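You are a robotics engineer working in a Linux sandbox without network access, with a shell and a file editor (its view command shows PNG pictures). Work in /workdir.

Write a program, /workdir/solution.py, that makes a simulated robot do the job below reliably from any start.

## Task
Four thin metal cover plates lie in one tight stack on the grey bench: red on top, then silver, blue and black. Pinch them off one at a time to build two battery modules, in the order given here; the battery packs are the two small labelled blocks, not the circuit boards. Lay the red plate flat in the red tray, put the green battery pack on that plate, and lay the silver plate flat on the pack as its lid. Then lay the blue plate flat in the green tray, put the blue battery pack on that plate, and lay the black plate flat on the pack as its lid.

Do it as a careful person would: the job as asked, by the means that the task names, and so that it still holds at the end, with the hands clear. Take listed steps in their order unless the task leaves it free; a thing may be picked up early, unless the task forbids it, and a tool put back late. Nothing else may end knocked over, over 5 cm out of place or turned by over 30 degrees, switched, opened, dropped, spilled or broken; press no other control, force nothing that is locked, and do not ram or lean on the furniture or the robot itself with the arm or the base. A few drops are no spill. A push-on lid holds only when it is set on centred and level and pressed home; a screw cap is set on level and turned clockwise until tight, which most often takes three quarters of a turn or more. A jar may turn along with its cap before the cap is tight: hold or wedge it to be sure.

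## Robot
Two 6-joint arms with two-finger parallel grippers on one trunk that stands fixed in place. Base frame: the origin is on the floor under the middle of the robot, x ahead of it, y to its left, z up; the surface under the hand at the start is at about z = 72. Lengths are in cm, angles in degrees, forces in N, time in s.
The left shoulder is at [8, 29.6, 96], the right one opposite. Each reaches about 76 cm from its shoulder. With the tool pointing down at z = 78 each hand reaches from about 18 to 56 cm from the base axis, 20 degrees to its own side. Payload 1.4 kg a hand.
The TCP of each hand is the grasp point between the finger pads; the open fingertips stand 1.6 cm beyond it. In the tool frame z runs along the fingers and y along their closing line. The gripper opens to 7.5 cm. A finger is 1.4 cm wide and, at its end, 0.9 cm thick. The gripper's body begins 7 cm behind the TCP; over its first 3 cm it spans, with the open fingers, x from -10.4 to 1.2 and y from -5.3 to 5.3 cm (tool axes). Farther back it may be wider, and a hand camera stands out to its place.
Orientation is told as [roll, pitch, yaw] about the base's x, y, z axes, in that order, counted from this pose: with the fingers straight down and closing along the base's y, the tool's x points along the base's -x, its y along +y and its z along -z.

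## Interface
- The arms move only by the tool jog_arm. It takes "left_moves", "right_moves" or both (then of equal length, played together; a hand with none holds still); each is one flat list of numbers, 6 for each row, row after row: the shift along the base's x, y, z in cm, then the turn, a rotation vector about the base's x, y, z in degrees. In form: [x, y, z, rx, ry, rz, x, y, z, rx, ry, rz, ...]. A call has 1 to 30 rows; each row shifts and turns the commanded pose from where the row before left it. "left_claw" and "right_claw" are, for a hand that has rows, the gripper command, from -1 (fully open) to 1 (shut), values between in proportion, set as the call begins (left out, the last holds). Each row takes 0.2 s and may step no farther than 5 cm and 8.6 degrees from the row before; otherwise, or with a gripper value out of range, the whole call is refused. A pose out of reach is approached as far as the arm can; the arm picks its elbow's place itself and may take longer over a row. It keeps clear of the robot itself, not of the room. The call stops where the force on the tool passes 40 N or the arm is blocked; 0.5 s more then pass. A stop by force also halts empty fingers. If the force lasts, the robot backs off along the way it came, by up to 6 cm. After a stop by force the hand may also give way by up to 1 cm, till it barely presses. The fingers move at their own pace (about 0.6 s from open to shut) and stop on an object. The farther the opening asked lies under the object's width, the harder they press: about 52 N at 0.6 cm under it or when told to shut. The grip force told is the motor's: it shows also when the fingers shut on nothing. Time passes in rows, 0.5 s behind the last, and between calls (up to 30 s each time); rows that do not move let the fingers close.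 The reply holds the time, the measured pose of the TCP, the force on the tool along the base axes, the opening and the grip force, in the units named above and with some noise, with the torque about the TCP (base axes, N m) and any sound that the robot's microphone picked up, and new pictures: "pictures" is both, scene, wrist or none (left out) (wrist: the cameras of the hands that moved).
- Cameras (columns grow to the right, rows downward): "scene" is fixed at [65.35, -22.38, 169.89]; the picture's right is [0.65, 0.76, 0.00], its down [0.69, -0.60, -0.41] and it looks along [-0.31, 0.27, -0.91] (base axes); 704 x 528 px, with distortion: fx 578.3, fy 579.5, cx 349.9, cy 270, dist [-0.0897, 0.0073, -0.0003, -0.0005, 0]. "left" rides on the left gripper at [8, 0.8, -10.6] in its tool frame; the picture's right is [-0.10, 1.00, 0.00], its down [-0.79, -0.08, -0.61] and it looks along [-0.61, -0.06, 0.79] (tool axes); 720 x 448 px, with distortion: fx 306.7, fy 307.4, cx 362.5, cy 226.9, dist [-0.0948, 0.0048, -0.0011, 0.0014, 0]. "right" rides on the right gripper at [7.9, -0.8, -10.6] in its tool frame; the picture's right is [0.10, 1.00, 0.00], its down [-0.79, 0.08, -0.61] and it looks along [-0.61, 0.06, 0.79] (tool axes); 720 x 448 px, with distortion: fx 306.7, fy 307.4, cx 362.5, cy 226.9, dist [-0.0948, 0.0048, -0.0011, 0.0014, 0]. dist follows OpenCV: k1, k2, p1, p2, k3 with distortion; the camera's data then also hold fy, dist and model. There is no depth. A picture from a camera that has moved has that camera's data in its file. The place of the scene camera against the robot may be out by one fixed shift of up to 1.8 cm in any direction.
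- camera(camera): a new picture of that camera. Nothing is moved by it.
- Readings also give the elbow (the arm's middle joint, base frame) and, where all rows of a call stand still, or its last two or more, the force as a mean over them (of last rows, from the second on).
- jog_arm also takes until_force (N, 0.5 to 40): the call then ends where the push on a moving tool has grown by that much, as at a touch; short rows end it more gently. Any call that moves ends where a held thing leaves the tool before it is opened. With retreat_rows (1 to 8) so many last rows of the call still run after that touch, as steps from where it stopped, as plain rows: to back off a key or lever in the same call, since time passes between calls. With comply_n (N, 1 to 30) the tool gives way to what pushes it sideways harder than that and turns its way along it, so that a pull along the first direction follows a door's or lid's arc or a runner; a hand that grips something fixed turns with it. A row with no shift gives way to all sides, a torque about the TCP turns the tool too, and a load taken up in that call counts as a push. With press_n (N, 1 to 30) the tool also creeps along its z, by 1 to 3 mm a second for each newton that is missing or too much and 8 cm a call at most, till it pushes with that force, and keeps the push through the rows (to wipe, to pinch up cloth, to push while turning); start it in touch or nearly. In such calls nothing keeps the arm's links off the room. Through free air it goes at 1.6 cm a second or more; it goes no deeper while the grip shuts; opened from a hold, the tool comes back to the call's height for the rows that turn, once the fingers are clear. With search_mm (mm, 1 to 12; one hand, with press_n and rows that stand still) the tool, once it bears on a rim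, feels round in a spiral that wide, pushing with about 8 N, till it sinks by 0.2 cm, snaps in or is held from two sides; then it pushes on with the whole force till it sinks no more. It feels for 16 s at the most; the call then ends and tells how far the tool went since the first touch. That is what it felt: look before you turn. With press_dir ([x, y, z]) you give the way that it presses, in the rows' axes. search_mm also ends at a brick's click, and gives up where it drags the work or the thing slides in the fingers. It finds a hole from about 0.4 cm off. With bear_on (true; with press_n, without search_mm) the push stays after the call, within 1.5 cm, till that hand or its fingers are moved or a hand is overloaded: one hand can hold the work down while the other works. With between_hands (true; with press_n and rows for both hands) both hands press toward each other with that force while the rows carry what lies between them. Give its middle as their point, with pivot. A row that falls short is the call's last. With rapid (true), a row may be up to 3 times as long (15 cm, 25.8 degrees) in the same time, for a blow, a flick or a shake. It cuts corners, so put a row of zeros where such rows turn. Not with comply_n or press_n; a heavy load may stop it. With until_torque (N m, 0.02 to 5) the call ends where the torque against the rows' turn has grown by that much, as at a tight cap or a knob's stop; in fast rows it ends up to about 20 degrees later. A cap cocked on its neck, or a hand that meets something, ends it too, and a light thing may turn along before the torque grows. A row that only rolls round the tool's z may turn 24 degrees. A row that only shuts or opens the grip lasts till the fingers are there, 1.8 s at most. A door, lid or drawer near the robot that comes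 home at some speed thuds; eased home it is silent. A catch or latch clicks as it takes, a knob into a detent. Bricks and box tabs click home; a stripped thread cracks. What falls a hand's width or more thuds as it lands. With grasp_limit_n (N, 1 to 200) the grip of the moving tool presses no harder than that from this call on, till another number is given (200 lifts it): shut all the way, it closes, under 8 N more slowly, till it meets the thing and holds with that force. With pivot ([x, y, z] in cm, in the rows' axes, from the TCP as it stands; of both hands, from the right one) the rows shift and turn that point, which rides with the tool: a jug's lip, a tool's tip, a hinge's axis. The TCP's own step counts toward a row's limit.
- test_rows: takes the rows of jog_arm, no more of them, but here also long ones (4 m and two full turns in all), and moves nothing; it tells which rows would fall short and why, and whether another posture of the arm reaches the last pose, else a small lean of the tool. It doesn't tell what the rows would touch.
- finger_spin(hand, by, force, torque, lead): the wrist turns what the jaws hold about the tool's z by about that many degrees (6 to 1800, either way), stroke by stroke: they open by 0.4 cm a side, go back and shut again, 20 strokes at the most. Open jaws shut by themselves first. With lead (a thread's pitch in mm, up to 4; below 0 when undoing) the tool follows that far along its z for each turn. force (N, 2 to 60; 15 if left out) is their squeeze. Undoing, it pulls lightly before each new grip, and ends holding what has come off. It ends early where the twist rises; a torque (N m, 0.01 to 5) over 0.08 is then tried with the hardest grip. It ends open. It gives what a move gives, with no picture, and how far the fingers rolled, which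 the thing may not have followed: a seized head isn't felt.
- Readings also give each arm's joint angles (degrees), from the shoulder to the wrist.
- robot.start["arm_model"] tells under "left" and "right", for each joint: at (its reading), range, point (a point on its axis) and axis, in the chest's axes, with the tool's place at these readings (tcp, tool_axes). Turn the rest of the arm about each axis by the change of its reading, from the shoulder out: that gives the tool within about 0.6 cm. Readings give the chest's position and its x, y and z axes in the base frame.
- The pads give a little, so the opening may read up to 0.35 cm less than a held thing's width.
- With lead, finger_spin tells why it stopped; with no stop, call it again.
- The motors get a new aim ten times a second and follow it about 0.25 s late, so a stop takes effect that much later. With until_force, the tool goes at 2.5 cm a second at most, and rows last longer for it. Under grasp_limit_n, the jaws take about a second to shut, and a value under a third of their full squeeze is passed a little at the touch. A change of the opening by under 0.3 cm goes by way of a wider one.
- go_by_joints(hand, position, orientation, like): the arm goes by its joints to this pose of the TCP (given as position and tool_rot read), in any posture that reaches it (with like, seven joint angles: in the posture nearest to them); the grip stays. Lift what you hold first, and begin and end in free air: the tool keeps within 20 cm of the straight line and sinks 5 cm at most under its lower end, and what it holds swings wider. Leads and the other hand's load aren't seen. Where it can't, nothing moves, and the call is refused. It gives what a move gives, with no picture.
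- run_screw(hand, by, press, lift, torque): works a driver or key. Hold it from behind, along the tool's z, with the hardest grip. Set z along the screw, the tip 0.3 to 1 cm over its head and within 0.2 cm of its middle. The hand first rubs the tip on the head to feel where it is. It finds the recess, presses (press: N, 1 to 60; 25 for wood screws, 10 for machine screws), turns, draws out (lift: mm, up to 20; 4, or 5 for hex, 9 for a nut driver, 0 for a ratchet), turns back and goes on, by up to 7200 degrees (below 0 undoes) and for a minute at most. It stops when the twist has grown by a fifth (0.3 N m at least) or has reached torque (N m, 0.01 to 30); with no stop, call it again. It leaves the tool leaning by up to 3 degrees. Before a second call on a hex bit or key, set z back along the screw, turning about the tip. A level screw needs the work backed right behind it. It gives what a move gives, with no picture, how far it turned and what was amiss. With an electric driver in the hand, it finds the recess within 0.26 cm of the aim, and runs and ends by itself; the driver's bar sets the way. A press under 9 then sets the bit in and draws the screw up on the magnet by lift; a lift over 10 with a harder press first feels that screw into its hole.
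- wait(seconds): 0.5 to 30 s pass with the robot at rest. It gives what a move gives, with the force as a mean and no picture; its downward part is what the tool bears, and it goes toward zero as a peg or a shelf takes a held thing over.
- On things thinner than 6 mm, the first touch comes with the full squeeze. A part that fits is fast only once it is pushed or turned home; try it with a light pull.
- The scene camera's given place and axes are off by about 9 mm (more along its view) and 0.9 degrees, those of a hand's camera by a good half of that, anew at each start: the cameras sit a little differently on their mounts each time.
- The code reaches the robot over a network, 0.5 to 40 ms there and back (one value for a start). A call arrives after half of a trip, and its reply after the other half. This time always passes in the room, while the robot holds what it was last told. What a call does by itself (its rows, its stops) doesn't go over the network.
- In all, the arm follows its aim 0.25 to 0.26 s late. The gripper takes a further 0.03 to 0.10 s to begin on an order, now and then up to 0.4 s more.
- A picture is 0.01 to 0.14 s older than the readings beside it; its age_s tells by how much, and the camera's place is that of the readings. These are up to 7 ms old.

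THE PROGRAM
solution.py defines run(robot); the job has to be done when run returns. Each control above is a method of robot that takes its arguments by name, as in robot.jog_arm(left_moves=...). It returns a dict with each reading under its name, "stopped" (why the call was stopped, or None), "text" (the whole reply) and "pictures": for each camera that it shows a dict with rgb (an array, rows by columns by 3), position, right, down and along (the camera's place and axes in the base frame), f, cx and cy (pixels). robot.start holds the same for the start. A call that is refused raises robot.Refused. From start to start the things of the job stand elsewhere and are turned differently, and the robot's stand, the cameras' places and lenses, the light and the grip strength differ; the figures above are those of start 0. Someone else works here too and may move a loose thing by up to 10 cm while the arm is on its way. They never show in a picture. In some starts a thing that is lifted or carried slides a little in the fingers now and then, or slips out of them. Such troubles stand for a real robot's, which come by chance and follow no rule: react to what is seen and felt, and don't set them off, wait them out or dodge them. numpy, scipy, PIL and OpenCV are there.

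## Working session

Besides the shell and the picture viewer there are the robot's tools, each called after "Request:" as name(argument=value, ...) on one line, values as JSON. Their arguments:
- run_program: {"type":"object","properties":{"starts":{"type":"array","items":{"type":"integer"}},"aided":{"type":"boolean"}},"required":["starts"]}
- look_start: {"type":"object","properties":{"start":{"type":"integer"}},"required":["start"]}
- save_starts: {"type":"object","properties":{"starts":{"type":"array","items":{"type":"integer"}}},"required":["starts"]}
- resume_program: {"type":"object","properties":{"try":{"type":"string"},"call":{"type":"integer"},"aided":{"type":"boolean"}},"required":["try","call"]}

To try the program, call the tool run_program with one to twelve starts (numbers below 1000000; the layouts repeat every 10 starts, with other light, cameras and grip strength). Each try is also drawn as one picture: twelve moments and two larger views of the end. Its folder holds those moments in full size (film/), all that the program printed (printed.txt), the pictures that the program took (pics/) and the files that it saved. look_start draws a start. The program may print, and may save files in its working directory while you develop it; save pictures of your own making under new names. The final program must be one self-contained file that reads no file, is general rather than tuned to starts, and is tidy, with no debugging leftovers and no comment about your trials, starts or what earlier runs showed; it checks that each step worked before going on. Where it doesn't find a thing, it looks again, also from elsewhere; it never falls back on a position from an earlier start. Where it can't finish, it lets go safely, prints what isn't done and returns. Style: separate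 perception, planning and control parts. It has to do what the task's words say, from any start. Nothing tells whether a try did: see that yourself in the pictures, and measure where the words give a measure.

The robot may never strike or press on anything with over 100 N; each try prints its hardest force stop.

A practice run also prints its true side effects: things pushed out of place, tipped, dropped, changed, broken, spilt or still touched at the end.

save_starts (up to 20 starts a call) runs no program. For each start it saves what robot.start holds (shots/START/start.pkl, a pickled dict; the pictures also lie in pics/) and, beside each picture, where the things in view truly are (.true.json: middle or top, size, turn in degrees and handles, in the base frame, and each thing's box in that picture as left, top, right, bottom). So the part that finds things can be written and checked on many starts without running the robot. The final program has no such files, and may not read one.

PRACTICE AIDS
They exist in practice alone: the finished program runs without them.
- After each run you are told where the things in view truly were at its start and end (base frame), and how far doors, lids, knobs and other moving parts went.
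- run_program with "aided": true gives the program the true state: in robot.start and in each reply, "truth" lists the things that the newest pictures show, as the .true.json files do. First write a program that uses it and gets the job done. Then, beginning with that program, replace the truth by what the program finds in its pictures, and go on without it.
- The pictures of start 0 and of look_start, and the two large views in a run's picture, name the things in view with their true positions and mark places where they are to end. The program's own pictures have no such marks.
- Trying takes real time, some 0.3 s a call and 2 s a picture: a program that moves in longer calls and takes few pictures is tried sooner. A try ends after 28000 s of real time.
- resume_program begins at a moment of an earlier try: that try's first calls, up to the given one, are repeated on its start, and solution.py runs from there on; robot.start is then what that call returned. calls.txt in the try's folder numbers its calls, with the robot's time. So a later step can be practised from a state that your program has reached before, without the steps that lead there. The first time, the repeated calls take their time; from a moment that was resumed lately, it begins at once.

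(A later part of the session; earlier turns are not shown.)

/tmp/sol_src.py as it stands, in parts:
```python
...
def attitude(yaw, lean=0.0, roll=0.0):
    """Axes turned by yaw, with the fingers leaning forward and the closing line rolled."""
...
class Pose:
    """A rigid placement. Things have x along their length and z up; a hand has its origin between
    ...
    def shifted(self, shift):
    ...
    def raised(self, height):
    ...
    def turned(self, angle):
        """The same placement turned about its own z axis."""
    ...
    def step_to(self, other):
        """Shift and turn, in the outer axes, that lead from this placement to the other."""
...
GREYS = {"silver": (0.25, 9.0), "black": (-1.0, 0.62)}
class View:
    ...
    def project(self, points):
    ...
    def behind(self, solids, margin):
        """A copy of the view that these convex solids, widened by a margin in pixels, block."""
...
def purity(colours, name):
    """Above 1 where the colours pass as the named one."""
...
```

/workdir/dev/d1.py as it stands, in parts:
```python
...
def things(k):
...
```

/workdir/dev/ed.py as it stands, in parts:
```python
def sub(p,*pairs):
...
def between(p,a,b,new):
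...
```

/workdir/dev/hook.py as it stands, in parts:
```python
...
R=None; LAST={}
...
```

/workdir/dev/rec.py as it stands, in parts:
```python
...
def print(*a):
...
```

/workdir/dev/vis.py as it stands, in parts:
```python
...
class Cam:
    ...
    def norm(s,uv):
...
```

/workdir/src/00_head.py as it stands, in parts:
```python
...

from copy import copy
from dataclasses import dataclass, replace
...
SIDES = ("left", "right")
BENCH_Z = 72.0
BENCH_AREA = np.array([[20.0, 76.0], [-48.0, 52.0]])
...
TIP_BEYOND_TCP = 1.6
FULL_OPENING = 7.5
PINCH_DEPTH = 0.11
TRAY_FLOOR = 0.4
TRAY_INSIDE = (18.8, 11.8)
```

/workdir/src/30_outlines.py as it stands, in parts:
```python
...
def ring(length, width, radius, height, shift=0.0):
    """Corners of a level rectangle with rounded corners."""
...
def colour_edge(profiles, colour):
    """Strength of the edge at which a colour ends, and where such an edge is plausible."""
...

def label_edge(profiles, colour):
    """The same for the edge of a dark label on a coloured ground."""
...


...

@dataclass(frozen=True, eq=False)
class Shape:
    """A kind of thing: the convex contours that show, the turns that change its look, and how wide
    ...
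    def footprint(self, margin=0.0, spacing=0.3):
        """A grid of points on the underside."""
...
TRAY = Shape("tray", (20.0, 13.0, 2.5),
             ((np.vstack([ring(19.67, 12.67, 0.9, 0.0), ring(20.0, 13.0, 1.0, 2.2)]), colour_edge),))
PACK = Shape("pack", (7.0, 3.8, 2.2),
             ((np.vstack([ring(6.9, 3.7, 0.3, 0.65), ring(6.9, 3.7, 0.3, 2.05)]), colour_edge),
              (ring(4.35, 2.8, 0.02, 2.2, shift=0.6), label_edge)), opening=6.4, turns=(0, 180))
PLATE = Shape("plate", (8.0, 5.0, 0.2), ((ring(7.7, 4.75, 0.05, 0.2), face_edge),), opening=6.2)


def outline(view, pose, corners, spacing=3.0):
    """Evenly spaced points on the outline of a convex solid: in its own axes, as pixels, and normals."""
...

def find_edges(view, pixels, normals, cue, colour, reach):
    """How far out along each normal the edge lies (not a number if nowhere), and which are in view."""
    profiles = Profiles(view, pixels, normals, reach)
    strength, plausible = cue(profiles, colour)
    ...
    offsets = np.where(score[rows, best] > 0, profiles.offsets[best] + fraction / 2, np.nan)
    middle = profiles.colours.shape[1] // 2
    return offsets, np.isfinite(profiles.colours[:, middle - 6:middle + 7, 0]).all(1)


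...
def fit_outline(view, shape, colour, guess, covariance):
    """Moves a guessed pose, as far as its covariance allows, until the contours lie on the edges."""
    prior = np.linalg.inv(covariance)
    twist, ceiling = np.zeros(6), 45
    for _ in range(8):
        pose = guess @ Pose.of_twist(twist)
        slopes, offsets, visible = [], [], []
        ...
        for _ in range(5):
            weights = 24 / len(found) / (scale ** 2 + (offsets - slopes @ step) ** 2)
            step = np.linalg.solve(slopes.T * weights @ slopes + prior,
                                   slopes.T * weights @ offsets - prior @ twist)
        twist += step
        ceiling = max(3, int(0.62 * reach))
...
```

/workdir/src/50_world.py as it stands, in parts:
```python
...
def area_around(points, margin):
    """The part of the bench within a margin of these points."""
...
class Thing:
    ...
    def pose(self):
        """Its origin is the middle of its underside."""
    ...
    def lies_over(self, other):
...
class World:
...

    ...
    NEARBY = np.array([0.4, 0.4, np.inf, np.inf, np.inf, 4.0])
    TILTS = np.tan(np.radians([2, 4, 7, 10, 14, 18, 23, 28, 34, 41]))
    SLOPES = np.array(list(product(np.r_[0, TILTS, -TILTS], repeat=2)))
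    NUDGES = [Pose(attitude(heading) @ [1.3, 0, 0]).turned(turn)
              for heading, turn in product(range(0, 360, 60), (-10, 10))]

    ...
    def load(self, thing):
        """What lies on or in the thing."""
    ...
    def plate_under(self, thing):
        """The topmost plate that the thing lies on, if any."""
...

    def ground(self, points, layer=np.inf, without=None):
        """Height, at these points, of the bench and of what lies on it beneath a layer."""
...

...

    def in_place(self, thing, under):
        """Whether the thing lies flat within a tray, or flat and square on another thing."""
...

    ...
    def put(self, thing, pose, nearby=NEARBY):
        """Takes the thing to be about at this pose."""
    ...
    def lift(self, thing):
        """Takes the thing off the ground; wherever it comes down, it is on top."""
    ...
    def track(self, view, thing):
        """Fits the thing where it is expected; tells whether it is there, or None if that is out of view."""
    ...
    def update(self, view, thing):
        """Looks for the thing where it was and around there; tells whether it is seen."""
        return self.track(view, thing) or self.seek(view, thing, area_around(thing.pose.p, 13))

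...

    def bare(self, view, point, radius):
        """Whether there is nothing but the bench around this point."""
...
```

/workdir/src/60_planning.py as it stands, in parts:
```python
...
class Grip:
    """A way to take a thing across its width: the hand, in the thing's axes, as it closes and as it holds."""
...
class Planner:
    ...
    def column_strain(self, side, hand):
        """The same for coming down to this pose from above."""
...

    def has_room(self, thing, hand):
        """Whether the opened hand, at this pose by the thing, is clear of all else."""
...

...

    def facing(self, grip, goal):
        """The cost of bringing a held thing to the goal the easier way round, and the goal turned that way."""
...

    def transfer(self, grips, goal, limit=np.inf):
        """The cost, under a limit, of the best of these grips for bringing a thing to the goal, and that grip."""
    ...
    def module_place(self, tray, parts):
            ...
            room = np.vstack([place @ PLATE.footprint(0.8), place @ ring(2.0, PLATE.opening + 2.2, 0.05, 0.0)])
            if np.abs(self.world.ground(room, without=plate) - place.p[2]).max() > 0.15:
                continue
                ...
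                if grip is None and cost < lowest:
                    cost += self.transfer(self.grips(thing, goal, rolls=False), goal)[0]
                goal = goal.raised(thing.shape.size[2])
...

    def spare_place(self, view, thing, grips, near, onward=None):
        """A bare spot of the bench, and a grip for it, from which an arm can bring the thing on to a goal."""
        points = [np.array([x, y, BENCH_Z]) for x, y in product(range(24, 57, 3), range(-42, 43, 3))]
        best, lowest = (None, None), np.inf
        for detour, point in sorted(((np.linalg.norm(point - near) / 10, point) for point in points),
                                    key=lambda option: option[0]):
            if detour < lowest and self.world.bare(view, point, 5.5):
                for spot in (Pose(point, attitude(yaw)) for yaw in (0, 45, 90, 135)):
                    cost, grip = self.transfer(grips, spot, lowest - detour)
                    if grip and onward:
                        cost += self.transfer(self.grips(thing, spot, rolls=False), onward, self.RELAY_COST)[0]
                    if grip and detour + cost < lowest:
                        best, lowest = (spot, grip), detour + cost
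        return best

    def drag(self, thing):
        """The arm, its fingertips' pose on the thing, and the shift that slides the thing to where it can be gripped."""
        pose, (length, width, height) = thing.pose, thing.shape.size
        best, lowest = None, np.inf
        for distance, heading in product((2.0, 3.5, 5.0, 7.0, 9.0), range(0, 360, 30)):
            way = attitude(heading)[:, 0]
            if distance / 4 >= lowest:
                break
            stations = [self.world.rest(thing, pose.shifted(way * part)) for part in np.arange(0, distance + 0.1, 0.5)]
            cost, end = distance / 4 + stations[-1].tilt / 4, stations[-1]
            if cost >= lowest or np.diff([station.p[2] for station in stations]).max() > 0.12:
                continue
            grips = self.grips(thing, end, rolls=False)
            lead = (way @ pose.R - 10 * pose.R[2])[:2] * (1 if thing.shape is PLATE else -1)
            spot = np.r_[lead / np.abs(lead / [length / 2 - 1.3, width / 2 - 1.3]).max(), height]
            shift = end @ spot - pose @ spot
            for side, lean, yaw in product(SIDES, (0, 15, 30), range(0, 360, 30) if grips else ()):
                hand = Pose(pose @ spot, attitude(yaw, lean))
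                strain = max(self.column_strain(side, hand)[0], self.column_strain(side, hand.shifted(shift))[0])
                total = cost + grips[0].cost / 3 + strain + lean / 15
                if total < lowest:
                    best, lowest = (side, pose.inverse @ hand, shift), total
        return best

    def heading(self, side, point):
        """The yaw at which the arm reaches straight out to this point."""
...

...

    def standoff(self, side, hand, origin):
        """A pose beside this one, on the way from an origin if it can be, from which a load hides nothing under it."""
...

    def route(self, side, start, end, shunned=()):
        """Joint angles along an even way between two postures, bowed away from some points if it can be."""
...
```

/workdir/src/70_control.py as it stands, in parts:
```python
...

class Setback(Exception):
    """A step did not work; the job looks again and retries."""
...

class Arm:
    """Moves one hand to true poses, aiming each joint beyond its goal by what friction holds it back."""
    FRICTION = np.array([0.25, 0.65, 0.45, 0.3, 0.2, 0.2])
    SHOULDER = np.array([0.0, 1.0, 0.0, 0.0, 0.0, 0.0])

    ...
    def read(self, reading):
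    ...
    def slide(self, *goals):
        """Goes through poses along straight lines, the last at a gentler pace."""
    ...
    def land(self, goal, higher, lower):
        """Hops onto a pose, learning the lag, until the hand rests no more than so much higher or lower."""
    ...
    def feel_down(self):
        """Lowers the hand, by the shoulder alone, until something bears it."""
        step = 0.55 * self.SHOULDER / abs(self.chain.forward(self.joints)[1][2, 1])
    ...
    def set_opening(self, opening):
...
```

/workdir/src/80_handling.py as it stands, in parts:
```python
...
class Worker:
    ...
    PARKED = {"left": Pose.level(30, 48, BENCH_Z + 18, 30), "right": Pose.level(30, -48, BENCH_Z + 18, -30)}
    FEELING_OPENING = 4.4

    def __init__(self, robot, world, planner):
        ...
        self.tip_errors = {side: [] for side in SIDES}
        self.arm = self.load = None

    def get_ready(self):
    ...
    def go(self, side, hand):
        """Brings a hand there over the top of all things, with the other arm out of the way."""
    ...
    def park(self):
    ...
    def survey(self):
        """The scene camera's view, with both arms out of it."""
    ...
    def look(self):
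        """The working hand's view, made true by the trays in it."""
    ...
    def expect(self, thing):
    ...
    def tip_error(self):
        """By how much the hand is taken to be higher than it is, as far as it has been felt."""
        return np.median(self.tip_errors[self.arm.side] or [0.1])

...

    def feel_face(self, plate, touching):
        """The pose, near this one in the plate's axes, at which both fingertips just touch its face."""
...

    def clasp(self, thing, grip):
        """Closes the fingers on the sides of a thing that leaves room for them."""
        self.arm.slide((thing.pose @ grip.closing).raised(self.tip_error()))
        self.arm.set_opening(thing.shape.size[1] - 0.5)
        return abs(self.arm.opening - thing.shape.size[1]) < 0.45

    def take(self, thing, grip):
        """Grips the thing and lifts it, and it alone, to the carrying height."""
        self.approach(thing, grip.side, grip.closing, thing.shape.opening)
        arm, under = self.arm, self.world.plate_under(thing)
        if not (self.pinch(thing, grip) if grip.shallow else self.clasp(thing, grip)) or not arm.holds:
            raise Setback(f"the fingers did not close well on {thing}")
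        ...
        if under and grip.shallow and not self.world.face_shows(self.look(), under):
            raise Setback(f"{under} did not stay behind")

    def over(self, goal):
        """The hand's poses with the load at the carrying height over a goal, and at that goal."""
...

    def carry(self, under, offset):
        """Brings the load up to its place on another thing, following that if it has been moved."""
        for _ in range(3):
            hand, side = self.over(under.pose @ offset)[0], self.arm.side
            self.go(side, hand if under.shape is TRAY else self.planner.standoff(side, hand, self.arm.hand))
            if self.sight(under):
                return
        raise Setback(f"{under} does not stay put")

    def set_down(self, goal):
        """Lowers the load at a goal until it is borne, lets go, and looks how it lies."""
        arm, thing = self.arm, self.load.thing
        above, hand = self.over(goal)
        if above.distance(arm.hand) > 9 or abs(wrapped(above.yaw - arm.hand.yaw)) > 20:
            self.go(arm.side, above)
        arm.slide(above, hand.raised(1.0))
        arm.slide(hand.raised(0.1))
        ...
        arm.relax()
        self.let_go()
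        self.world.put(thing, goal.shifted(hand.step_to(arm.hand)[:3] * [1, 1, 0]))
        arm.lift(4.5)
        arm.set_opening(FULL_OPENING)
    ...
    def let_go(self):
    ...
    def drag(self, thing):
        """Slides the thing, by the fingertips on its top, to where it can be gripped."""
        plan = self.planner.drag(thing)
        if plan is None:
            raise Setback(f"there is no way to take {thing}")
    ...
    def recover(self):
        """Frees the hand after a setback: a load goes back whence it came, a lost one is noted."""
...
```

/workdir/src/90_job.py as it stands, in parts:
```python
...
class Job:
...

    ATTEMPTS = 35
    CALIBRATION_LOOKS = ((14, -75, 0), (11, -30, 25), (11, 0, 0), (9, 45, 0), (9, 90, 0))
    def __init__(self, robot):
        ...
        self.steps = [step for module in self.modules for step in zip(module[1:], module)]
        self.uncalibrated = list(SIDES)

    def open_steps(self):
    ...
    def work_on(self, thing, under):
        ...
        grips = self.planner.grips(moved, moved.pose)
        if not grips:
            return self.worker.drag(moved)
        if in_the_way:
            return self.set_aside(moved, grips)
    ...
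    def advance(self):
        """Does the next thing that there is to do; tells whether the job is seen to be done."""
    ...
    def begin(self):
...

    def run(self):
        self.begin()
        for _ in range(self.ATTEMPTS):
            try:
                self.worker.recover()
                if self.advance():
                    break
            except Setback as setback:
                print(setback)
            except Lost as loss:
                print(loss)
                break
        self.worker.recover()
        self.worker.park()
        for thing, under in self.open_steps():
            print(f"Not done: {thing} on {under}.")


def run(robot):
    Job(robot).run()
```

```bash
cd /workdir; python3 - <<'E'
exec(open('dev/ed.py').read())
sub('00_head.py','PINCH_DEPTH = 0.11','PINCH_DEPTH = 0.1','from copy import copy','from collections import Counter\nfrom copy import copy')
# ---- outlines
sub('30_outlines.py','''def label_edge(profiles''','''def body_edge(profiles, colour):
    """The same, but without a say where the colour goes on beyond the outline."""
    strength, plausible = colour_edge(profiles, colour)
    goes_on = (purity(profiles.colours, colour) > 1).mean(1) > 0.8
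    return np.where(goes_on[:, None] & ~plausible.any(1, keepdims=True), np.nan, strength), plausible


def label_edge(profiles''','ring(6.9, 3.7, 0.3, 2.05)]), colour_edge)','ring(6.9, 3.7, 0.3, 2.05)]), body_edge)',
'''    middle = profiles.colours.shape[1] // 2
    return offsets, np.isfinite(profiles.colours[:, middle - 6:middle + 7, 0]).all(1)
''','''    return offsets, np.isfinite(strength[:, np.abs(profiles.offsets) <= 2]).all(1)
''','''    twist, ceiling = np.zeros(6), 45
''','''    twist, ceiling = np.zeros(6), 45
    rim = GREY_RIM * view.focal[0] / np.linalg.norm(guess.p - view.pose.p) if colour in GREYS else 0.0
''','find_edges(view, pixels, normals, cue, colour, reach)\n            offsets.append','find_edges(view, pixels + rim / 2 * normals, normals, cue, colour, reach + int(rim / 2))\n            offsets.append',
'''            weights = 24 / len(found) / (scale ** 2 + (offsets - slopes @ step) ** 2)
            step = np.linalg.solve(slopes.T * weights @ slopes + prior,
                                   slopes.T * weights @ offsets - prior @ twist)
''','''            on_rim = np.clip(offsets - slopes @ step, -rim / 2, rim / 2) * 0.85
            weights = 24 / len(found) / (scale ** 2 + (offsets - on_rim - slopes @ step) ** 2)
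            step = np.linalg.solve(slopes.T * weights @ slopes + prior,
                                   slopes.T * weights @ (offsets - on_rim) - prior @ twist)
''','offsets - slopes @ step\n    blur_bias = np.r_[np.sqrt(weights), 1 / 0.4]','offsets - on_rim - slopes @ step\n    blur_bias = np.r_[np.sqrt(weights), 1 / (0.4 + rim / 2)]',
'''opening=6.2)
''','''opening=6.2)
GREY_RIM = 0.16
''','''    """Moves a guessed pose, as far as its covariance allows, until the contours lie on the edges."""
''','''    """Moves a guessed pose, as far as its covariance allows, until the contours lie on the edges.
    The edge of a grey face may show on either side of the plate's bare rim."""
''')
# ---- world
between('50_world.py','    def ground(self','    def in_place','''    def beneath(self, thing):
        """All that the thing could lie on."""
        return [other for other in self.known if other.layer < thing.layer]

    def around(self, thing):
        """All that stays where it is when the thing is cleared and moved."""
        return [other for other in self.known if other is not thing and not (thing.known and other.lies_over(thing))]

    def gap(self, thing, pose, margin):
        """The least height of the thing's underside, widened by a margin, over the ground."""
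        points = pose @ thing.shape.footprint(margin)
        return (points[:, 2] - ground(points, self.beneath(thing))).min()

    def rest(self, thing, pose):
        """How the thing comes to lie on the ground, with its middle and heading as in this pose."""
        level, grid = Pose.level(*pose.p[:2], BENCH_Z, pose.yaw), thing.shape.footprint(-0.3)
        under, slope = ground(level @ grid, self.beneath(thing)), np.zeros(2)
        for scale in (1, 0.2, 0.04):
            slopes = slope + scale * self.SLOPES
            heights = (under - slopes @ grid[:, :2].T).max(1)
            best = np.argmin(heights + 0.15 * np.linalg.norm(slopes, axis=1))
            slope = slopes[best]
        pitch, roll = np.degrees(np.arctan([slope[0], slope[1] / np.hypot(1, slope[0])]))
        return Pose([*pose.p[:2], heights[best]], attitude(pose.yaw, pitch, roll))

    def firm_spots(self, thing, pose):
        """Points of the thing's top, in its axes, on which a finger can press without tipping it."""
        grid = thing.shape.footprint(-0.3)
        points = self.rest(thing, pose) @ grid
        gaps = points[:, 2] - ground(points, self.beneath(thing))
        hull = cv2.convexHull(grid[gaps < gaps.min() + 0.08, :2].astype(np.float32))
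        firm = [cv2.pointPolygonTest(hull, (x, y), True) > 0.45 for x, y, _ in grid]
        return grid[firm] + [0, 0, thing.shape.size[2]]

''')
sub('50_world.py','''    TILTS = np.tan(np.radians([2, 4, 7, 10, 14, 18, 23, 28, 34, 41]))
    SLOPES = np.array(list(product(np.r_[0, TILTS, -TILTS], repeat=2)))
''','''    SLOPES = np.array(list(product(np.arange(-5, 6) * 0.15, repeat=2)))
''','''@dataclass
class Finding:''','''def ground(points, things):
    """Height, at these points, of the bench and of these things on it."""
    return np.max([np.full(points.shape[:-1], BENCH_Z)] + [thing.heights(points) for thing in things], axis=0)


@dataclass
class Finding:''','''        """Looks for the thing where it was and around there; tells whether it is seen."""
        return self.track(view, thing) or self''','''        """Looks for the thing where it was and around there; tells whether it is seen, or may be hidden."""
        return self.track(view, thing) is not False or self''')
between('50_world.py','    def bare(self',None,'''    def clutter(self, view):
        """A test of whether the view shows, at points of the bench, anything but it and the known things."""
        clear = view.behind([thing.pose @ thing.shape.body for thing in self.known], 5)

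        def cluttered(points):
            pixels = view.project(points * [1, 1, 0] + [0, 0, BENCH_Z])[None]
            if np.isnan(view.colours(pixels)).any() or points[:, 0].min() < BENCH_AREA[0, 0] + 3:
                return True
            colours = clear.colours(pixels)[0]
            colours = np.vstack([colours[np.isfinite(colours[:, 0])], np.ones(3)])
            usual = np.median(colours, axis=0).clip(0.65)
            foreign = (np.abs(colours - usual).max(1) > 0.3) | (purity(colours, "silver") < 1)
            return foreign.sum() > 0.015 * len(points)

        return cluttered
''')
# ---- planning
between('60_planning.py','    def has_room','    def facing','''    def has_room(self, shape, hand, obstacles):
        """Whether the hand, opened for a thing of this shape, is clear of the obstacles at this pose."""
        inner, outer = shape.size[1] / 2, shape.opening / 2
        layers = ((0.0, -0.4, 0.3, outer + 0.55), (0.9, -0.9, 1.1, outer + 0.8), (2.2, -1.0, 1.4, outer + 1.0))
        points = hand @ np.array([[x, sign * y, z] for z, back, front, reach in layers for x, y, sign in
                                  product(np.linspace(back, front, 5), np.arange(reach, inner, -0.3), (-1, 1))])
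        clear = points[:, 2] > ground(points, obstacles) - 0.05
        return clear.all() and (hand @ self.HAND_CORNERS)[:, 2].min() > BENCH_Z + 3.5

    @staticmethod
    def plate_grips(plain):
        """Grips on a plate's edges, each finger reaching just beneath its face or well beyond it."""
        _, width, thickness = PLATE.size
        reaches = (PINCH_DEPTH, 0.4, 0.65)
        depths = zip(reaches, reaches) if plain else product(reaches, repeat=2)
        places, leans = ((0,), (0, 7, 14)) if plain else ((0, 1.2, -1.2, 2.3, -2.3), (0, 7, 14, -12, 24, -24))
        for (right, left), along, lean in product(depths, places, leans):
            shallow = min(right, left) == PINCH_DEPTH
            if not shallow or 0 <= lean <= 14:
                roll = np.degrees((right - left) / width)
                tips = Pose([along, 0, thickness - (right + left) / 2], attitude(0, lean, roll))
                hand = tips @ Pose([TIP_EDGE * np.sign(lean), 0, 0])
                cost = (lean / (6 if shallow else 16)) ** 2 + abs(along) + abs(roll) / 4 + 0.65 - min(right, left)
                yield Grip(None, hand, hand, shallow, cost)

    @staticmethod
    def pack_grips(plain):
        """Grips on a pack's sides; a rolled hand reaches farther, and the pack turns to its fingers."""
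        for lean, roll in product((0, 8, 16, 24, 31), (0,) if plain else (0, 7, -7, 14, -14, 21, -21)):
            holding = Pose([0.8 * np.tan(np.radians(lean)), 0, 0.65 + lean / 150], attitude(0, lean))
            closing = holding.raised(2.2 * np.sin(np.radians(abs(roll)))) @ Pose(R=attitude(0, 0, roll))
            yield Grip(None, closing, holding, False, (lean / 16) ** 2 + abs(roll) / 3)

    def grips(self, thing, pose, plain=False):
        """The grips, or just the plain ones, with which the arms can take the thing there, the easiest first."""
        shape, obstacles, grips = thing.shape, self.world.around(thing), []
        can_feel = pose.tilt < 12 and len(self.world.firm_spots(thing, pose)) > 0
        ways = self.plate_grips(plain) if shape is PLATE else self.pack_grips(plain)
        for grip, turn in product(ways, (Pose(), Pose().turned(180))):
            hand = pose @ turn @ grip.closing
            margins = (0,) if grip.shallow or shape is PACK else (0.25, 0)
            if grip.shallow and not can_feel or not all(self.has_room(shape, hand.raised(-m), obstacles) for m in margins):
                continue
            for side in SIDES:
                strain, spin = self.column_strain(side, hand)
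                if np.isfinite(strain):
                    grips.append(Grip(side, turn @ grip.closing, turn @ grip.holding, grip.shallow, grip.cost + strain, spin))
        return sorted(grips, key=lambda grip: grip.cost)

    def touches(self, plate, grip):
        """For each finger, where its tip is in the hand, and the hand, in the plate's axes, as it alone touches."""
        spots, closing = self.world.firm_spots(plate, plate.pose), grip.closing
        lean = np.degrees(np.arcsin(closing.R[2, 0]))
        across = attitude(closing.yaw)[:, 1]
        if not len(spots):
            raise Setback(f"{plate} would tip at a touch")
        touches = []
        for sign in (-1, 1):
            spot = spots[np.linalg.norm(spots - closing.p - 1.3 * sign * across, axis=1).argmin()]
            half = np.clip((PLATE.opening / 2 + sign * spot @ across) / 2, 0.8, 2.2)
            tip = np.array([-TIP_EDGE * np.sign(round(lean)), sign * half, 0])
            touches.append((tip, Pose(spot, attitude(closing.yaw, lean, -2.5 * sign)) @ Pose(-tip)))
        return touches

''')
between('60_planning.py','    def spare_place','    def heading','''    def spare_place(self, view, thing, grips, near, onward=None):
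        """A bare spot of the bench, and a grip for it, from which an arm can bring the thing on to a goal."""
        cluttered, surroundings = self.world.clutter(view), self.world.known
        points = [np.array([x, y, BENCH_Z]) for x, y in product(range(27, 58, 3), range(-42, 43, 3))]
        best, lowest = (None, None), np.inf
        for point, yaw in product(sorted(points, key=lambda point: np.linalg.norm(point - near)), (0, 45, 90, 135)):
            spot, detour = Pose(point, attitude(yaw)), np.linalg.norm(point - near) / 10
            if detour >= lowest:
                break
            room = spot @ thing.shape.footprint(2.0)
            if (ground(room, surroundings) > BENCH_Z).any() or cluttered(room):
                continue
            cost, grip = self.transfer(grips, spot, min(lowest - detour, 3 * self.RELAY_COST))
            if grip and onward:
                cost += self.transfer(self.grips(thing, spot, plain=True), onward)[0]
            if grip and detour + cost < lowest:
                best, lowest = (spot, grip), detour + cost
        return best

    def drag(self, view, thing):
        """The arm, its fingertips' pose on the thing, and the shift that slides the thing to where it can be gripped."""
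        pose, (length, width, height) = thing.pose, thing.shape.size
        cluttered, best, lowest = self.world.clutter(view), None, np.inf
        for distance, heading in product((1.5, 2.5, 3.5, 5.0, 7.0, 9.0, 12.0), range(0, 360, 20)):
            way = attitude(heading)[:, 0]
            if distance / 4 >= lowest:
                break
            stations = [self.world.rest(thing, pose.shifted(way * part)) for part in np.arange(0, distance + 0.1, 0.5)]
            cost, end = distance / 4 + stations[-1].tilt / 3, stations[-1]
            heights = np.array([station.p[2] for station in stations])
            climbs = (heights - np.minimum.accumulate(heights)).max() > 0.06
            if cost >= lowest or climbs or cluttered(end @ thing.shape.footprint(0.8)):
                continue
            short = self.world.rest(thing, pose.shifted(way * (distance - 0.4)))
            grips = self.grips(thing, end, plain=True) and self.grips(thing, short, plain=True)
            lead = (way @ pose.R - 10 * pose.R[2])[:2] * (1 if thing.shape is PLATE else -1)
            spot = np.r_[lead / np.abs(lead / [length / 2 - 1.3, width / 2 - 1.3]).max(), height]
            shift = end @ spot - pose @ spot
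            for side, lean, yaw in product(SIDES, (0, 15, 30), range(0, 360, 30) if grips else ()):
                hand = Pose(pose @ spot, attitude(yaw, lean))
                strain = max(self.column_strain(side, hand)[0], self.column_strain(side, hand.shifted(shift))[0])
                total = cost + grips[0].cost / 3 + strain + lean / 15
                if total < lowest:
                    best, lowest = (side, pose.inverse @ hand, shift), total
        return best

''')
between('60_planning.py','    def standoff','    def route','''    def standoff(self, side, hand, sideways):
        """A pose a little beyond this one, and so far to the side, from which the camera sees under a load."""
        options = [hand.shifted(attitude(hand.yaw) @ [beyond, part * sideways, 0])
                   for part, beyond in product((1, 0.5, 0), (2.5, 1.2, 0))]
        return next((pose for pose in options if self.strain(side, pose)[0] < 3), hand)

''')
sub('60_planning.py','self.world.ground(room, without=plate)','ground(room, self.world.around(plate))','self.grips(thing, goal, rolls=False), goal)','self.grips(thing, goal, plain=True), goal)')
sub('00_head.py','FULL_OPENING = 7.5','TIP_EDGE = 0.25\nFULL_OPENING = 7.5','''TRAY_INSIDE = (18.8, 11.8)
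''','''TRAY_INSIDE = (18.8, 11.8)


class Setback(Exception):
    """A step did not work; the job looks again and retries."""


class Lost(Exception):
    """A thing was not found, so the job cannot go on."""
''')
between('70_control.py','class Setback','class Arm','')
sub('70_control.py','''        """Lowers the hand, by the shoulder alone, until something bears it."""''','''        """Lowers the hand, by the shoulder alone, until something bears it; tells how far the arm gives."""''',
'''- 0.15:
                return
''','''- 0.15:
                return self.GIVE * (self.aim - self.joints - self.FRICTION) @ self.SHOULDER
''','    SHOULDER = np','    GIVE = 0.05\n    SHOULDER = np')
# ---- handling
between('80_handling.py','    def feel_face','    def clasp','''    def touch(self, plate, tip, hand, error):
        """Sets one fingertip on the plate; returns a measure of how high over its face the tip is taken to be."""
        arm = self.arm
        arm.set_opening(2 * abs(tip[1]))
        goal = (plate.pose @ hand).raised(error)
        arm.slide(goal.raised(1.2), goal.raised(0.1))
        give, joints = arm.feel_down(), arm.joints
        arm.lift(1.2)
        return lambda: (plate.pose.inverse @ arm.model.hand(joints) @ tip)[2] + give - plate.shape.size[2]

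    def felt_pose(self, plate, grip):
        """The pose for closing on the plate, made true by touching its face with each finger."""
        right, left = self.planner.touches(plate, grip)
        right_error = self.touch(plate, *right, self.tip_error())
        left_error = self.touch(plate, *left, right_error())
        if abs(right_error() - self.tip_error()) > 0.25:
            right_error = self.touch(plate, *right, right_error())
        self.arm.set_opening(plate.shape.opening)
        self.expect(plate)
        slope, error = np.polyfit([right[0][1], left[0][1]], [right_error(), left_error()], 1)
        if abs(slope) > 0.07:
            raise Setback(f"{plate} does not feel as it looks")
        self.tip_errors[self.arm.side].append(error)
        return plate.pose @ grip.closing.raised(error) @ Pose(R=attitude(0, 0, np.degrees(slope)))

    def pinch(self, plate, grip):
        """Closes the fingers on the edges of a plate, above whatever it lies on."""
        arm, stacked = self.arm, self.world.plate_under(plate)
        goal = self.felt_pose(plate, grip).raised(-self.deeper if stacked else -0.02)
        arm.land(goal, higher=0.035, lower=0.03 if stacked else 0.1)
        arm.set_opening(plate.shape.size[1] - 0.3)
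        if stacked and not arm.holds:
            self.deeper = min(self.deeper + 0.02, 0.06)
        drift = arm.hand.p[2] - goal.p[2]
        return drift < 0.07 and (drift > -0.06 or not stacked)

''')
between('80_handling.py','    def clasp','    def take','''    def clasp(self, thing, grip):
        """Closes the fingers on the sides of a thing that leaves room for them."""
        goal = (thing.pose @ grip.closing).raised(self.tip_error())
        if thing.shape is PLATE:
            self.arm.land(goal, higher=0.1, lower=0.15)
        else:
            self.arm.slide(goal)
        self.arm.set_opening(thing.shape.size[1] - 0.5)
        return abs(self.arm.opening - thing.shape.size[1]) < 0.45

''')
between('80_handling.py','    def carry','    def set_down','''    def carry(self, under, offset):
        """Brings the load up to its place on another thing, following that if it has been moved."""
        for sideways in (0, 6.5, -6.5):
            before, side = under.pose, self.arm.side
            self.go(side, self.planner.standoff(side, self.over(before @ offset)[0], sideways))
            view = self.look()
            seen = under.known if under.shape is TRAY else self.world.update(view, under)
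            if seen and before.distance(under.pose) < 2.5:
                return
        under.whereabouts = area_around(under.pose.p, 11)
        raise Setback(f"{under} is not where it was")

''')
sub('80_handling.py','    FEELING_OPENING = 4.4\n','','self.tip_errors[self.arm.side] or [0.1]','self.tip_errors[self.arm.side] or [-0.1]','''        self.arm = self.load = None
''','''        self.deeper = 0.0
        self.arm = self.load = None
''','''            raise Setback(f"{under} did not stay behind")''','''            self.deeper = max(self.deeper - 0.02, -0.06)
            raise Setback(f"{under} did not stay behind")''','''        self.let_go()
        self.world.put(thing, goal.shifted(hand.step_to(arm.hand)[:3] * [1, 1, 0]))
''','''        self.world.put(thing, self.world.rest(thing, arm.hand @ self.load.grip.holding.inverse))
        self.let_go()
''','''        plan = self.planner.drag(thing)
''','''        plan = self.planner.drag(self.survey(), thing)
''','''        arm.slide(above, hand.raised(1.0))''','''        arm.slide(above, hand.raised(1.0))''')
sub('90_job.py','''        if not grips:
            return self.worker.drag(moved)
''','''        self.tries[moved] += 1
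        if not grips or self.tries[moved] > 3 and moved.pose.tilt > 1:
            del self.tries[moved]
            return self.worker.drag(moved)
''','''        self.uncalibrated = list(SIDES)
''','''        self.uncalibrated, self.tries = list(SIDES), Counter()
''')
between('90_job.py','    def run(self):','def run(robot)','''    def run(self):
        self.begin()
        fewest_open, patience = len(self.steps), self.PATIENCE
        while patience:
            try:
                self.worker.recover()
                if self.advance():
                    break
            except Setback as setback:
                print(setback)
            except Lost as loss:
                print(loss)
                break
            patience = self.PATIENCE if len(self.open_steps()) < fewest_open else patience - 1
            fewest_open = min(fewest_open, len(self.open_steps()))
        self.worker.recover()
        self.worker.park()
        for thing, under in self.open_steps():
            print(f"Not done: {thing} on {under}.")


''')
sub('90_job.py','ATTEMPTS = 35','PATIENCE = 14')
E
python3 dev/t4.py 014_start6,015_start0,015_start2,015_start3,015_start4,015_start9
```

```text
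the red plate 30 [0.8  0.98 1.   1.   1.  ]
the green pack 25 [0.73 0.86 0.92 0.96 0.99]
the silver plate 42 [0.86 0.95 0.96 0.99 1.  ]
the blue plate 30 [0.81 0.83 0.91 0.96 0.99]
the blue pack 24 [0.73 0.86 0.91 0.96 0.97]
the black plate 31 [0.96 1.   1.   1.   1.  ]
```

```bash
cd /workdir; ls; wc -l src/*.py dev/*.py; cat build.sh
```

```text
__pycache__
bak
build.sh
dev
pics
runs
shots
solution.py
src
start0
    36 src/00_head.py
   166 src/10_geometry.py
   103 src/20_views.py
   243 src/30_outlines.py
   160 src/40_calibration.py
   279 src/50_world.py
   242 src/60_planning.py
   148 src/70_control.py
   218 src/80_handling.py
   148 src/90_job.py
    19 dev/a1.py
    37 dev/a2.py
    28 dev/a3.py
    29 dev/a4.py
    16 dev/a5.py
    13 dev/a6.py
    18 dev/a7.py
    11 dev/b1.py
    17 dev/b2.py
    22 dev/b3.py
    33 dev/b4.py
    42 dev/base.py
    11 dev/c1.py
    26 dev/c2.py
    13 dev/c3.py
     8 dev/c4.py
    10 dev/c5.py
    19 dev/d1.py
    22 dev/e1.py
    23 dev/e2.py
    28 dev/e3.py
   101 dev/e4.py
    16 dev/e5.py
    13 dev/e6.py
    30 dev/e7.py
    39 dev/e8.py
     9 dev/ed.py
    57 dev/hook.py
    26 dev/kin.py
    43 dev/load.py
    26 dev/rec.py
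    59 dev/sil.py
     5 dev/sv.py
    14 dev/t1.py
    11 dev/t2.py
     7 dev/t3.py
    28 dev/t4.py
    13 dev/t5.py
    22 dev/t6.py
    86 dev/vis.py
    50 dev/xlib.py
  2843 total
#!/bin/bash
cd /workdir; cat src/[0-9]*.py "$@" > solution.py; python3 -m py_compile solution.py && echo built
```

```bash
cd /workdir; cat src/00_head.py src/10_geometry.py src/20_views.py
```

```text
"""Builds two battery modules from a tight stack of four thin cover plates.

Perception fits the outlines of the known things to the pictures and, from the same fits,
calibrates the soft arms and the cameras. Planning chooses grips, places and routes that the arms
reach. Control moves an arm against its joint friction. The job does each step, looks whether it
worked, and redoes what did not. Lengths are in cm, angles in degrees, forces in N.
"""

from collections import Counter
from copy import copy
from dataclasses import dataclass, replace
from itertools import product

import cv2
import numpy as np
from scipy.linalg import block_diag
from scipy.spatial.transform import Rotation

SIDES = ("left", "right")
BENCH_Z = 72.0
BENCH_AREA = np.array([[20.0, 76.0], [-48.0, 52.0]])
CARRY_Z = BENCH_Z + 4.4
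TIP_BEYOND_TCP = 1.6
TIP_EDGE = 0.25
FULL_OPENING = 7.5
PINCH_DEPTH = 0.1
TRAY_FLOOR = 0.4
TRAY_INSIDE = (18.8, 11.8)


class Setback(Exception):
    """A step did not work; the job looks again and retries."""


class Lost(Exception):
    """A thing was not found, so the job cannot go on."""


# ---------------------------------------------------------------------------
# Geometry
# ---------------------------------------------------------------------------

def rotation(vector):
    """Matrix of a rotation vector in degrees."""
    return cv2.Rodrigues(np.radians(np.asarray(vector, float)))[0]


def rotation_vector(matrix):
    """Rotation vector, in degrees, of a matrix."""
    return Rotation.from_matrix(matrix).as_rotvec(degrees=True)


def attitude(yaw, lean=0.0, roll=0.0):
    """Axes turned by yaw, with the fingers leaning forward and the closing line rolled."""
    return rotation([0, 0, yaw]) @ rotation([0, -lean, 0]) @ rotation([roll, 0, 0])


def wrapped(angle, period=360.0):
    return (angle + period / 2) % period - period / 2


def skew(v):
    return np.array([[0, -v[2], v[1]], [v[2], 0, -v[0]], [-v[1], v[0], 0]])


def nearest_rotation(matrix):
    left, _, right = np.linalg.svd(matrix)
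    return left @ right


def twist_transfer(offset):
    """Maps a small twist (cm, degrees) at one point to the same motion at a point that far away."""
    matrix = np.eye(6)
    matrix[:3, 3:] = -np.radians(skew(offset))
    return matrix


def twist_axes(R):
    """Maps a twist given in the axes R to the axes that R is given in."""
    return np.kron(np.eye(2), R)


class Pose:
    """A rigid placement. Things have x along their length and z up; a hand has its origin between
    the fingertips, y along the closing line and z from the fingertips toward the wrist."""

    def __init__(self, p=(0.0, 0.0, 0.0), R=None):
        self.p = np.array(p, float)
        self.R = np.eye(3) if R is None else R

    @classmethod
    def level(cls, x, y, z, yaw):
        return cls([x, y, z], attitude(yaw))

    @classmethod
    def of_twist(cls, twist):
        return cls(twist[:3], rotation(twist[3:]))

    def __matmul__(self, other):
        if isinstance(other, Pose):
            return Pose(self.p + self.R @ other.p, self.R @ other.R)
        return np.asarray(other, float) @ self.R.T + self.p

    @property
    def inverse(self):
        return Pose(-self.R.T @ self.p, self.R.T)

    @property
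    def twist(self):
        return np.r_[self.p, rotation_vector(self.R)]

    @property
    def yaw(self):
        return np.degrees(np.arctan2(self.R[1, 0], self.R[0, 0]))

    @property
    def tilt(self):
        return np.degrees(np.arccos(np.clip(self.R[2, 2], -1, 1)))

    def shifted(self, shift):
        return Pose(self.p + shift, self.R)

    def raised(self, height):
        return self.shifted([0, 0, height])

    def turned(self, angle):
        """The same placement turned about its own z axis."""
        return Pose(self.p, self.R @ attitude(angle))

    def step_to(self, other):
        """Shift and turn, in the outer axes, that lead from this placement to the other."""
        return np.r_[other.p - self.p, rotation_vector(other.R @ self.R.T)]

    def distance(self, other):
        """Distance as seen from above."""
        return np.linalg.norm(self.p[:2] - other.p[:2])


class Chain:
    """The nominal kinematics of one arm: it swings, bends in three joints, rolls and spins."""

    MOVING = [0, 1, 3, 4, 5, 6]
    SQUARE = np.array([0.0, 0.0, 90.0, 90.0, 90.0, 0.0])
    TOOL_IN_HAND = Pose([0, 0, TIP_BEYOND_TCP], np.diag([-1.0, 1.0, -1.0]))

    def __init__(self, start, side):
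        model = start["arm_model"][side]
        chest = Pose(start["chest position"], nearest_rotation(np.transpose(start["chest axes"])))
        tool = chest @ Pose(model["tcp"], nearest_rotation(np.transpose(model["tool_axes"])))
        axes = np.array(model["axis"])[self.MOVING] @ chest.R.T
        self.side = side
        self.limits = np.array(model["range"])[self.MOVING]
        self.hand, self.axes, self.points = self.bend(
            tool @ self.TOOL_IN_HAND.inverse, axes / np.linalg.norm(axes, axis=1, keepdims=True),
            chest @ np.array(model["point"])[self.MOVING], self.SQUARE - np.array(model["at"])[self.MOVING])
        self.wrist = np.r_[self.points[5, :2], self.points[4, 2]]

    @staticmethod
    def bend(hand, axes, points, angles):
        """The hand, the joints' axes and points on them, after the joints have turned by these angles."""
        link, new_axes, new_points = Pose(), [], []
        for axis, point, angle in zip(axes, points, angles):
            new_axes.append(link.R @ axis)
            new_points.append(link @ point)
            turn = rotation(axis * angle)
            link = link @ Pose(point - turn @ point, turn)
        return link @ hand, np.array(new_axes), np.array(new_points)

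    def forward(self, joints):
        """The hand, and the twist that one degree of each joint gives it."""
        hand, axes, points = self.bend(self.hand, self.axes, self.points, joints - self.SQUARE)
        return hand, np.vstack([np.radians(np.cross(axes, hand.p - points)).T, axes.T])

    def inverse(self, hand):
        """The joint angles, elbow up, that put the hand there; None if the arm is too short."""
        wrist = hand @ (self.hand.inverse @ self.wrist) - self.points[0]
        swing = np.degrees(np.arctan2(wrist[1], wrist[0]))
        pitch, roll, spin = Rotation.from_matrix(attitude(-swing) @ hand.R).as_euler("YXZ", degrees=True)
        links = np.diff(np.vstack([self.points[:4], self.wrist]), axis=0)
        mount, upper, fore, last = links[:, 0] + 1j * links[:, 2]
        goal = np.hypot(*wrist[:2]) + 1j * wrist[2] - mount - last * np.exp(-1j * np.radians(pitch))
        cosine = (abs(goal) ** 2 - abs(upper) ** 2 - abs(fore) ** 2) / (2 * abs(upper * fore))
        if abs(cosine) > 1:
            return None
        elbow = np.angle(fore / upper) + np.arccos(cosine)
        shoulder, elbow = np.degrees([np.angle((upper + fore * np.exp(-1j * elbow)) / goal), elbow])
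        angles = np.array([swing, shoulder, elbow, pitch - shoulder - elbow, roll, spin])
        return self.SQUARE + angles * np.sign(self.axes.sum(1))

    def read_hand(self, reading):
        roll, pitch, yaw = reading[self.side + "_tool_rot"]
        R = attitude(yaw, -pitch, roll)
        return Pose(reading[self.side + "_position"] - TIP_BEYOND_TCP * R[:, 2], R)

    def read_joints(self, reading):
        """The joint angles, sharpened by the finer reading of the tool's position."""
        joints = np.array(reading[self.side + "_joint angles"])[self.MOVING]
        hand, jacobian = self.forward(joints)
        weight = np.array([6.0, 6.0, 6.0, 1.0, 1.0, 1.0])
        system = np.vstack([jacobian * weight[:, None], np.eye(6)])
        error = np.r_[hand.step_to(self.read_hand(reading)) * weight, np.zeros(6)]
        return joints + np.linalg.lstsq(system, error, rcond=None)[0]


# ---------------------------------------------------------------------------
# Perception: pictures
# ---------------------------------------------------------------------------

LEAST_CHROMA = {"red": 0.3, "green": 0.15, "blue": 0.24}
GREYS = {"silver": (0.25, 9.0), "black": (-1.0, 0.62)}


class View:
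    """One picture with its lens, and the calibration's best guess of where it was taken from."""

    def __init__(self, camera, picture, joints=None):
        self.camera, self.joints = camera, joints
        self.focal = np.array([picture["f"], picture.get("fy", picture["f"])])
        self.centre = np.array([picture["cx"], picture["cy"]])
        self.distortion = np.array(picture.get("dist", np.zeros(5)), float)
        self.pose = reported_pose(picture)
        self.doubt = np.zeros((6, 6))
        self.image = white_balanced(picture["rgb"])
        self.hidden = np.zeros(self.image.shape[:2], np.uint8)

    def pixels(self, local):
        """Pixels of points given in the camera's axes; far outside the picture where not in view."""
        depth = np.maximum(local[..., 2], 1e-3)
        x, y = local[..., 0] / depth, local[..., 1] / depth
        r2 = x * x + y * y
        k1, k2, p1, p2, k3 = self.distortion
        radial = 1 + r2 * (k1 + r2 * (k2 + r2 * k3))
        bent = np.stack([x * radial + 2 * p1 * x * y + p2 * (r2 + 2 * x * x),
                         y * radial + 2 * p2 * x * y + p1 * (r2 + 2 * y * y)], -1)
        return np.where((r2 < 3.5)[..., None], bent * self.focal + self.centre, -1e4)

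    def project(self, points):
        return self.pixels(self.pose.inverse @ points)

    def doubt_at(self, pose):
        """Covariance, in its own axes, that the camera's uncertainty lends to a thing's pose."""
        transfer = twist_axes(pose.R.T) @ twist_transfer(pose.p - self.pose.p)
        return transfer @ self.doubt @ transfer.T

    def behind(self, solids, margin):
        """A copy of the view that these convex solids, widened by a margin in pixels, block."""
        view = copy(self)
        view.hidden = self.hidden.copy()
        for corners in solids:
            local = self.pose.inverse @ corners
            if local[:, 2].max() > 0:
                local[:, 2] = np.maximum(local[:, 2], 0.56 * np.linalg.norm(local[:, :2], axis=1) + 1e-3)
                hull = cv2.convexHull(np.round(self.pixels(local)).astype(np.int32))
                cv2.fillConvexPoly(view.hidden, hull, 1)
                cv2.polylines(view.hidden, [hull], True, 1, 2 * int(margin) + 1)
        return view

    def colours(self, pixels):
        """Colours at a grid of pixels; not a number outside the picture and where it is blocked."""
        where = pixels.astype(np.float32)
        colours = cv2.remap(self.image, where, None, cv2.INTER_LINEAR, borderValue=(np.nan,) * 3)
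        colours[cv2.remap(self.hidden, where, None, cv2.INTER_NEAREST) > 0] = np.nan
        return colours


def reported_pose(picture):
    axes = np.transpose([picture["right"], picture["down"], picture["along"]])
    return Pose(picture["position"], nearest_rotation(axes))


def white_balanced(rgb):
    """The picture scaled so that the grey of the bench is (1, 1, 1)."""
    image = rgb.astype(np.float32)
    colours = image[::5, ::5].reshape(-1, 3)
    light = colours.mean(1)
    greys = colours[(np.ptp(colours, axis=1) < 0.25 * light) & (light > np.percentile(light, 60))]
    return image / np.median(greys if len(greys) else colours, axis=0).clip(1)


def chroma(colours, name):
    red, green, blue = np.moveaxis(colours, -1, 0)
    if name == "red":
        return red - np.maximum(green, blue)
    if name == "green":
        return green - np.maximum(np.maximum(red, 2.5 * red - 1.5 * blue), 1.4 * blue - 0.4 * green)
    return blue - np.maximum(red, 2 * green - blue)


def purity(colours, name):
    """Above 1 where the colours pass as the named one."""
    light = colours.mean(-1)
    if name in GREYS:
        darkest, lightest = GREYS[name]
        neutral = 2 - np.ptp(colours, axis=-1) / (0.25 * light + 0.05)
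        return np.minimum(neutral, 1 + 5 * np.minimum(light - darkest, lightest - light))
    return chroma(colours, name) / (LEAST_CHROMA[name] * (light + 0.06))


def hand_solids(opening):
    """Corners, in the hand's axes, of the two fingers and the gripper's body."""
    finger = np.array([[-0.4, 0, 0], [0.25, 0, 0], [-0.4, 0.3, 0], [0.8, 0, 1.6], [-0.5, 0.7, 2.4],
                       [2.6, 0, 8.0], [-1.3, 0, 7.0], [-1.3, 2.0, 6.4], [-0.6, 2.0, 8.6]])
    finger[:, 1] += opening / 2
    body = np.array(list(product((-0.6, 4.0), (-4.0, 4.0), (7.9, 11.0))))
    return [finger, finger * [1, -1, 1], body]
```

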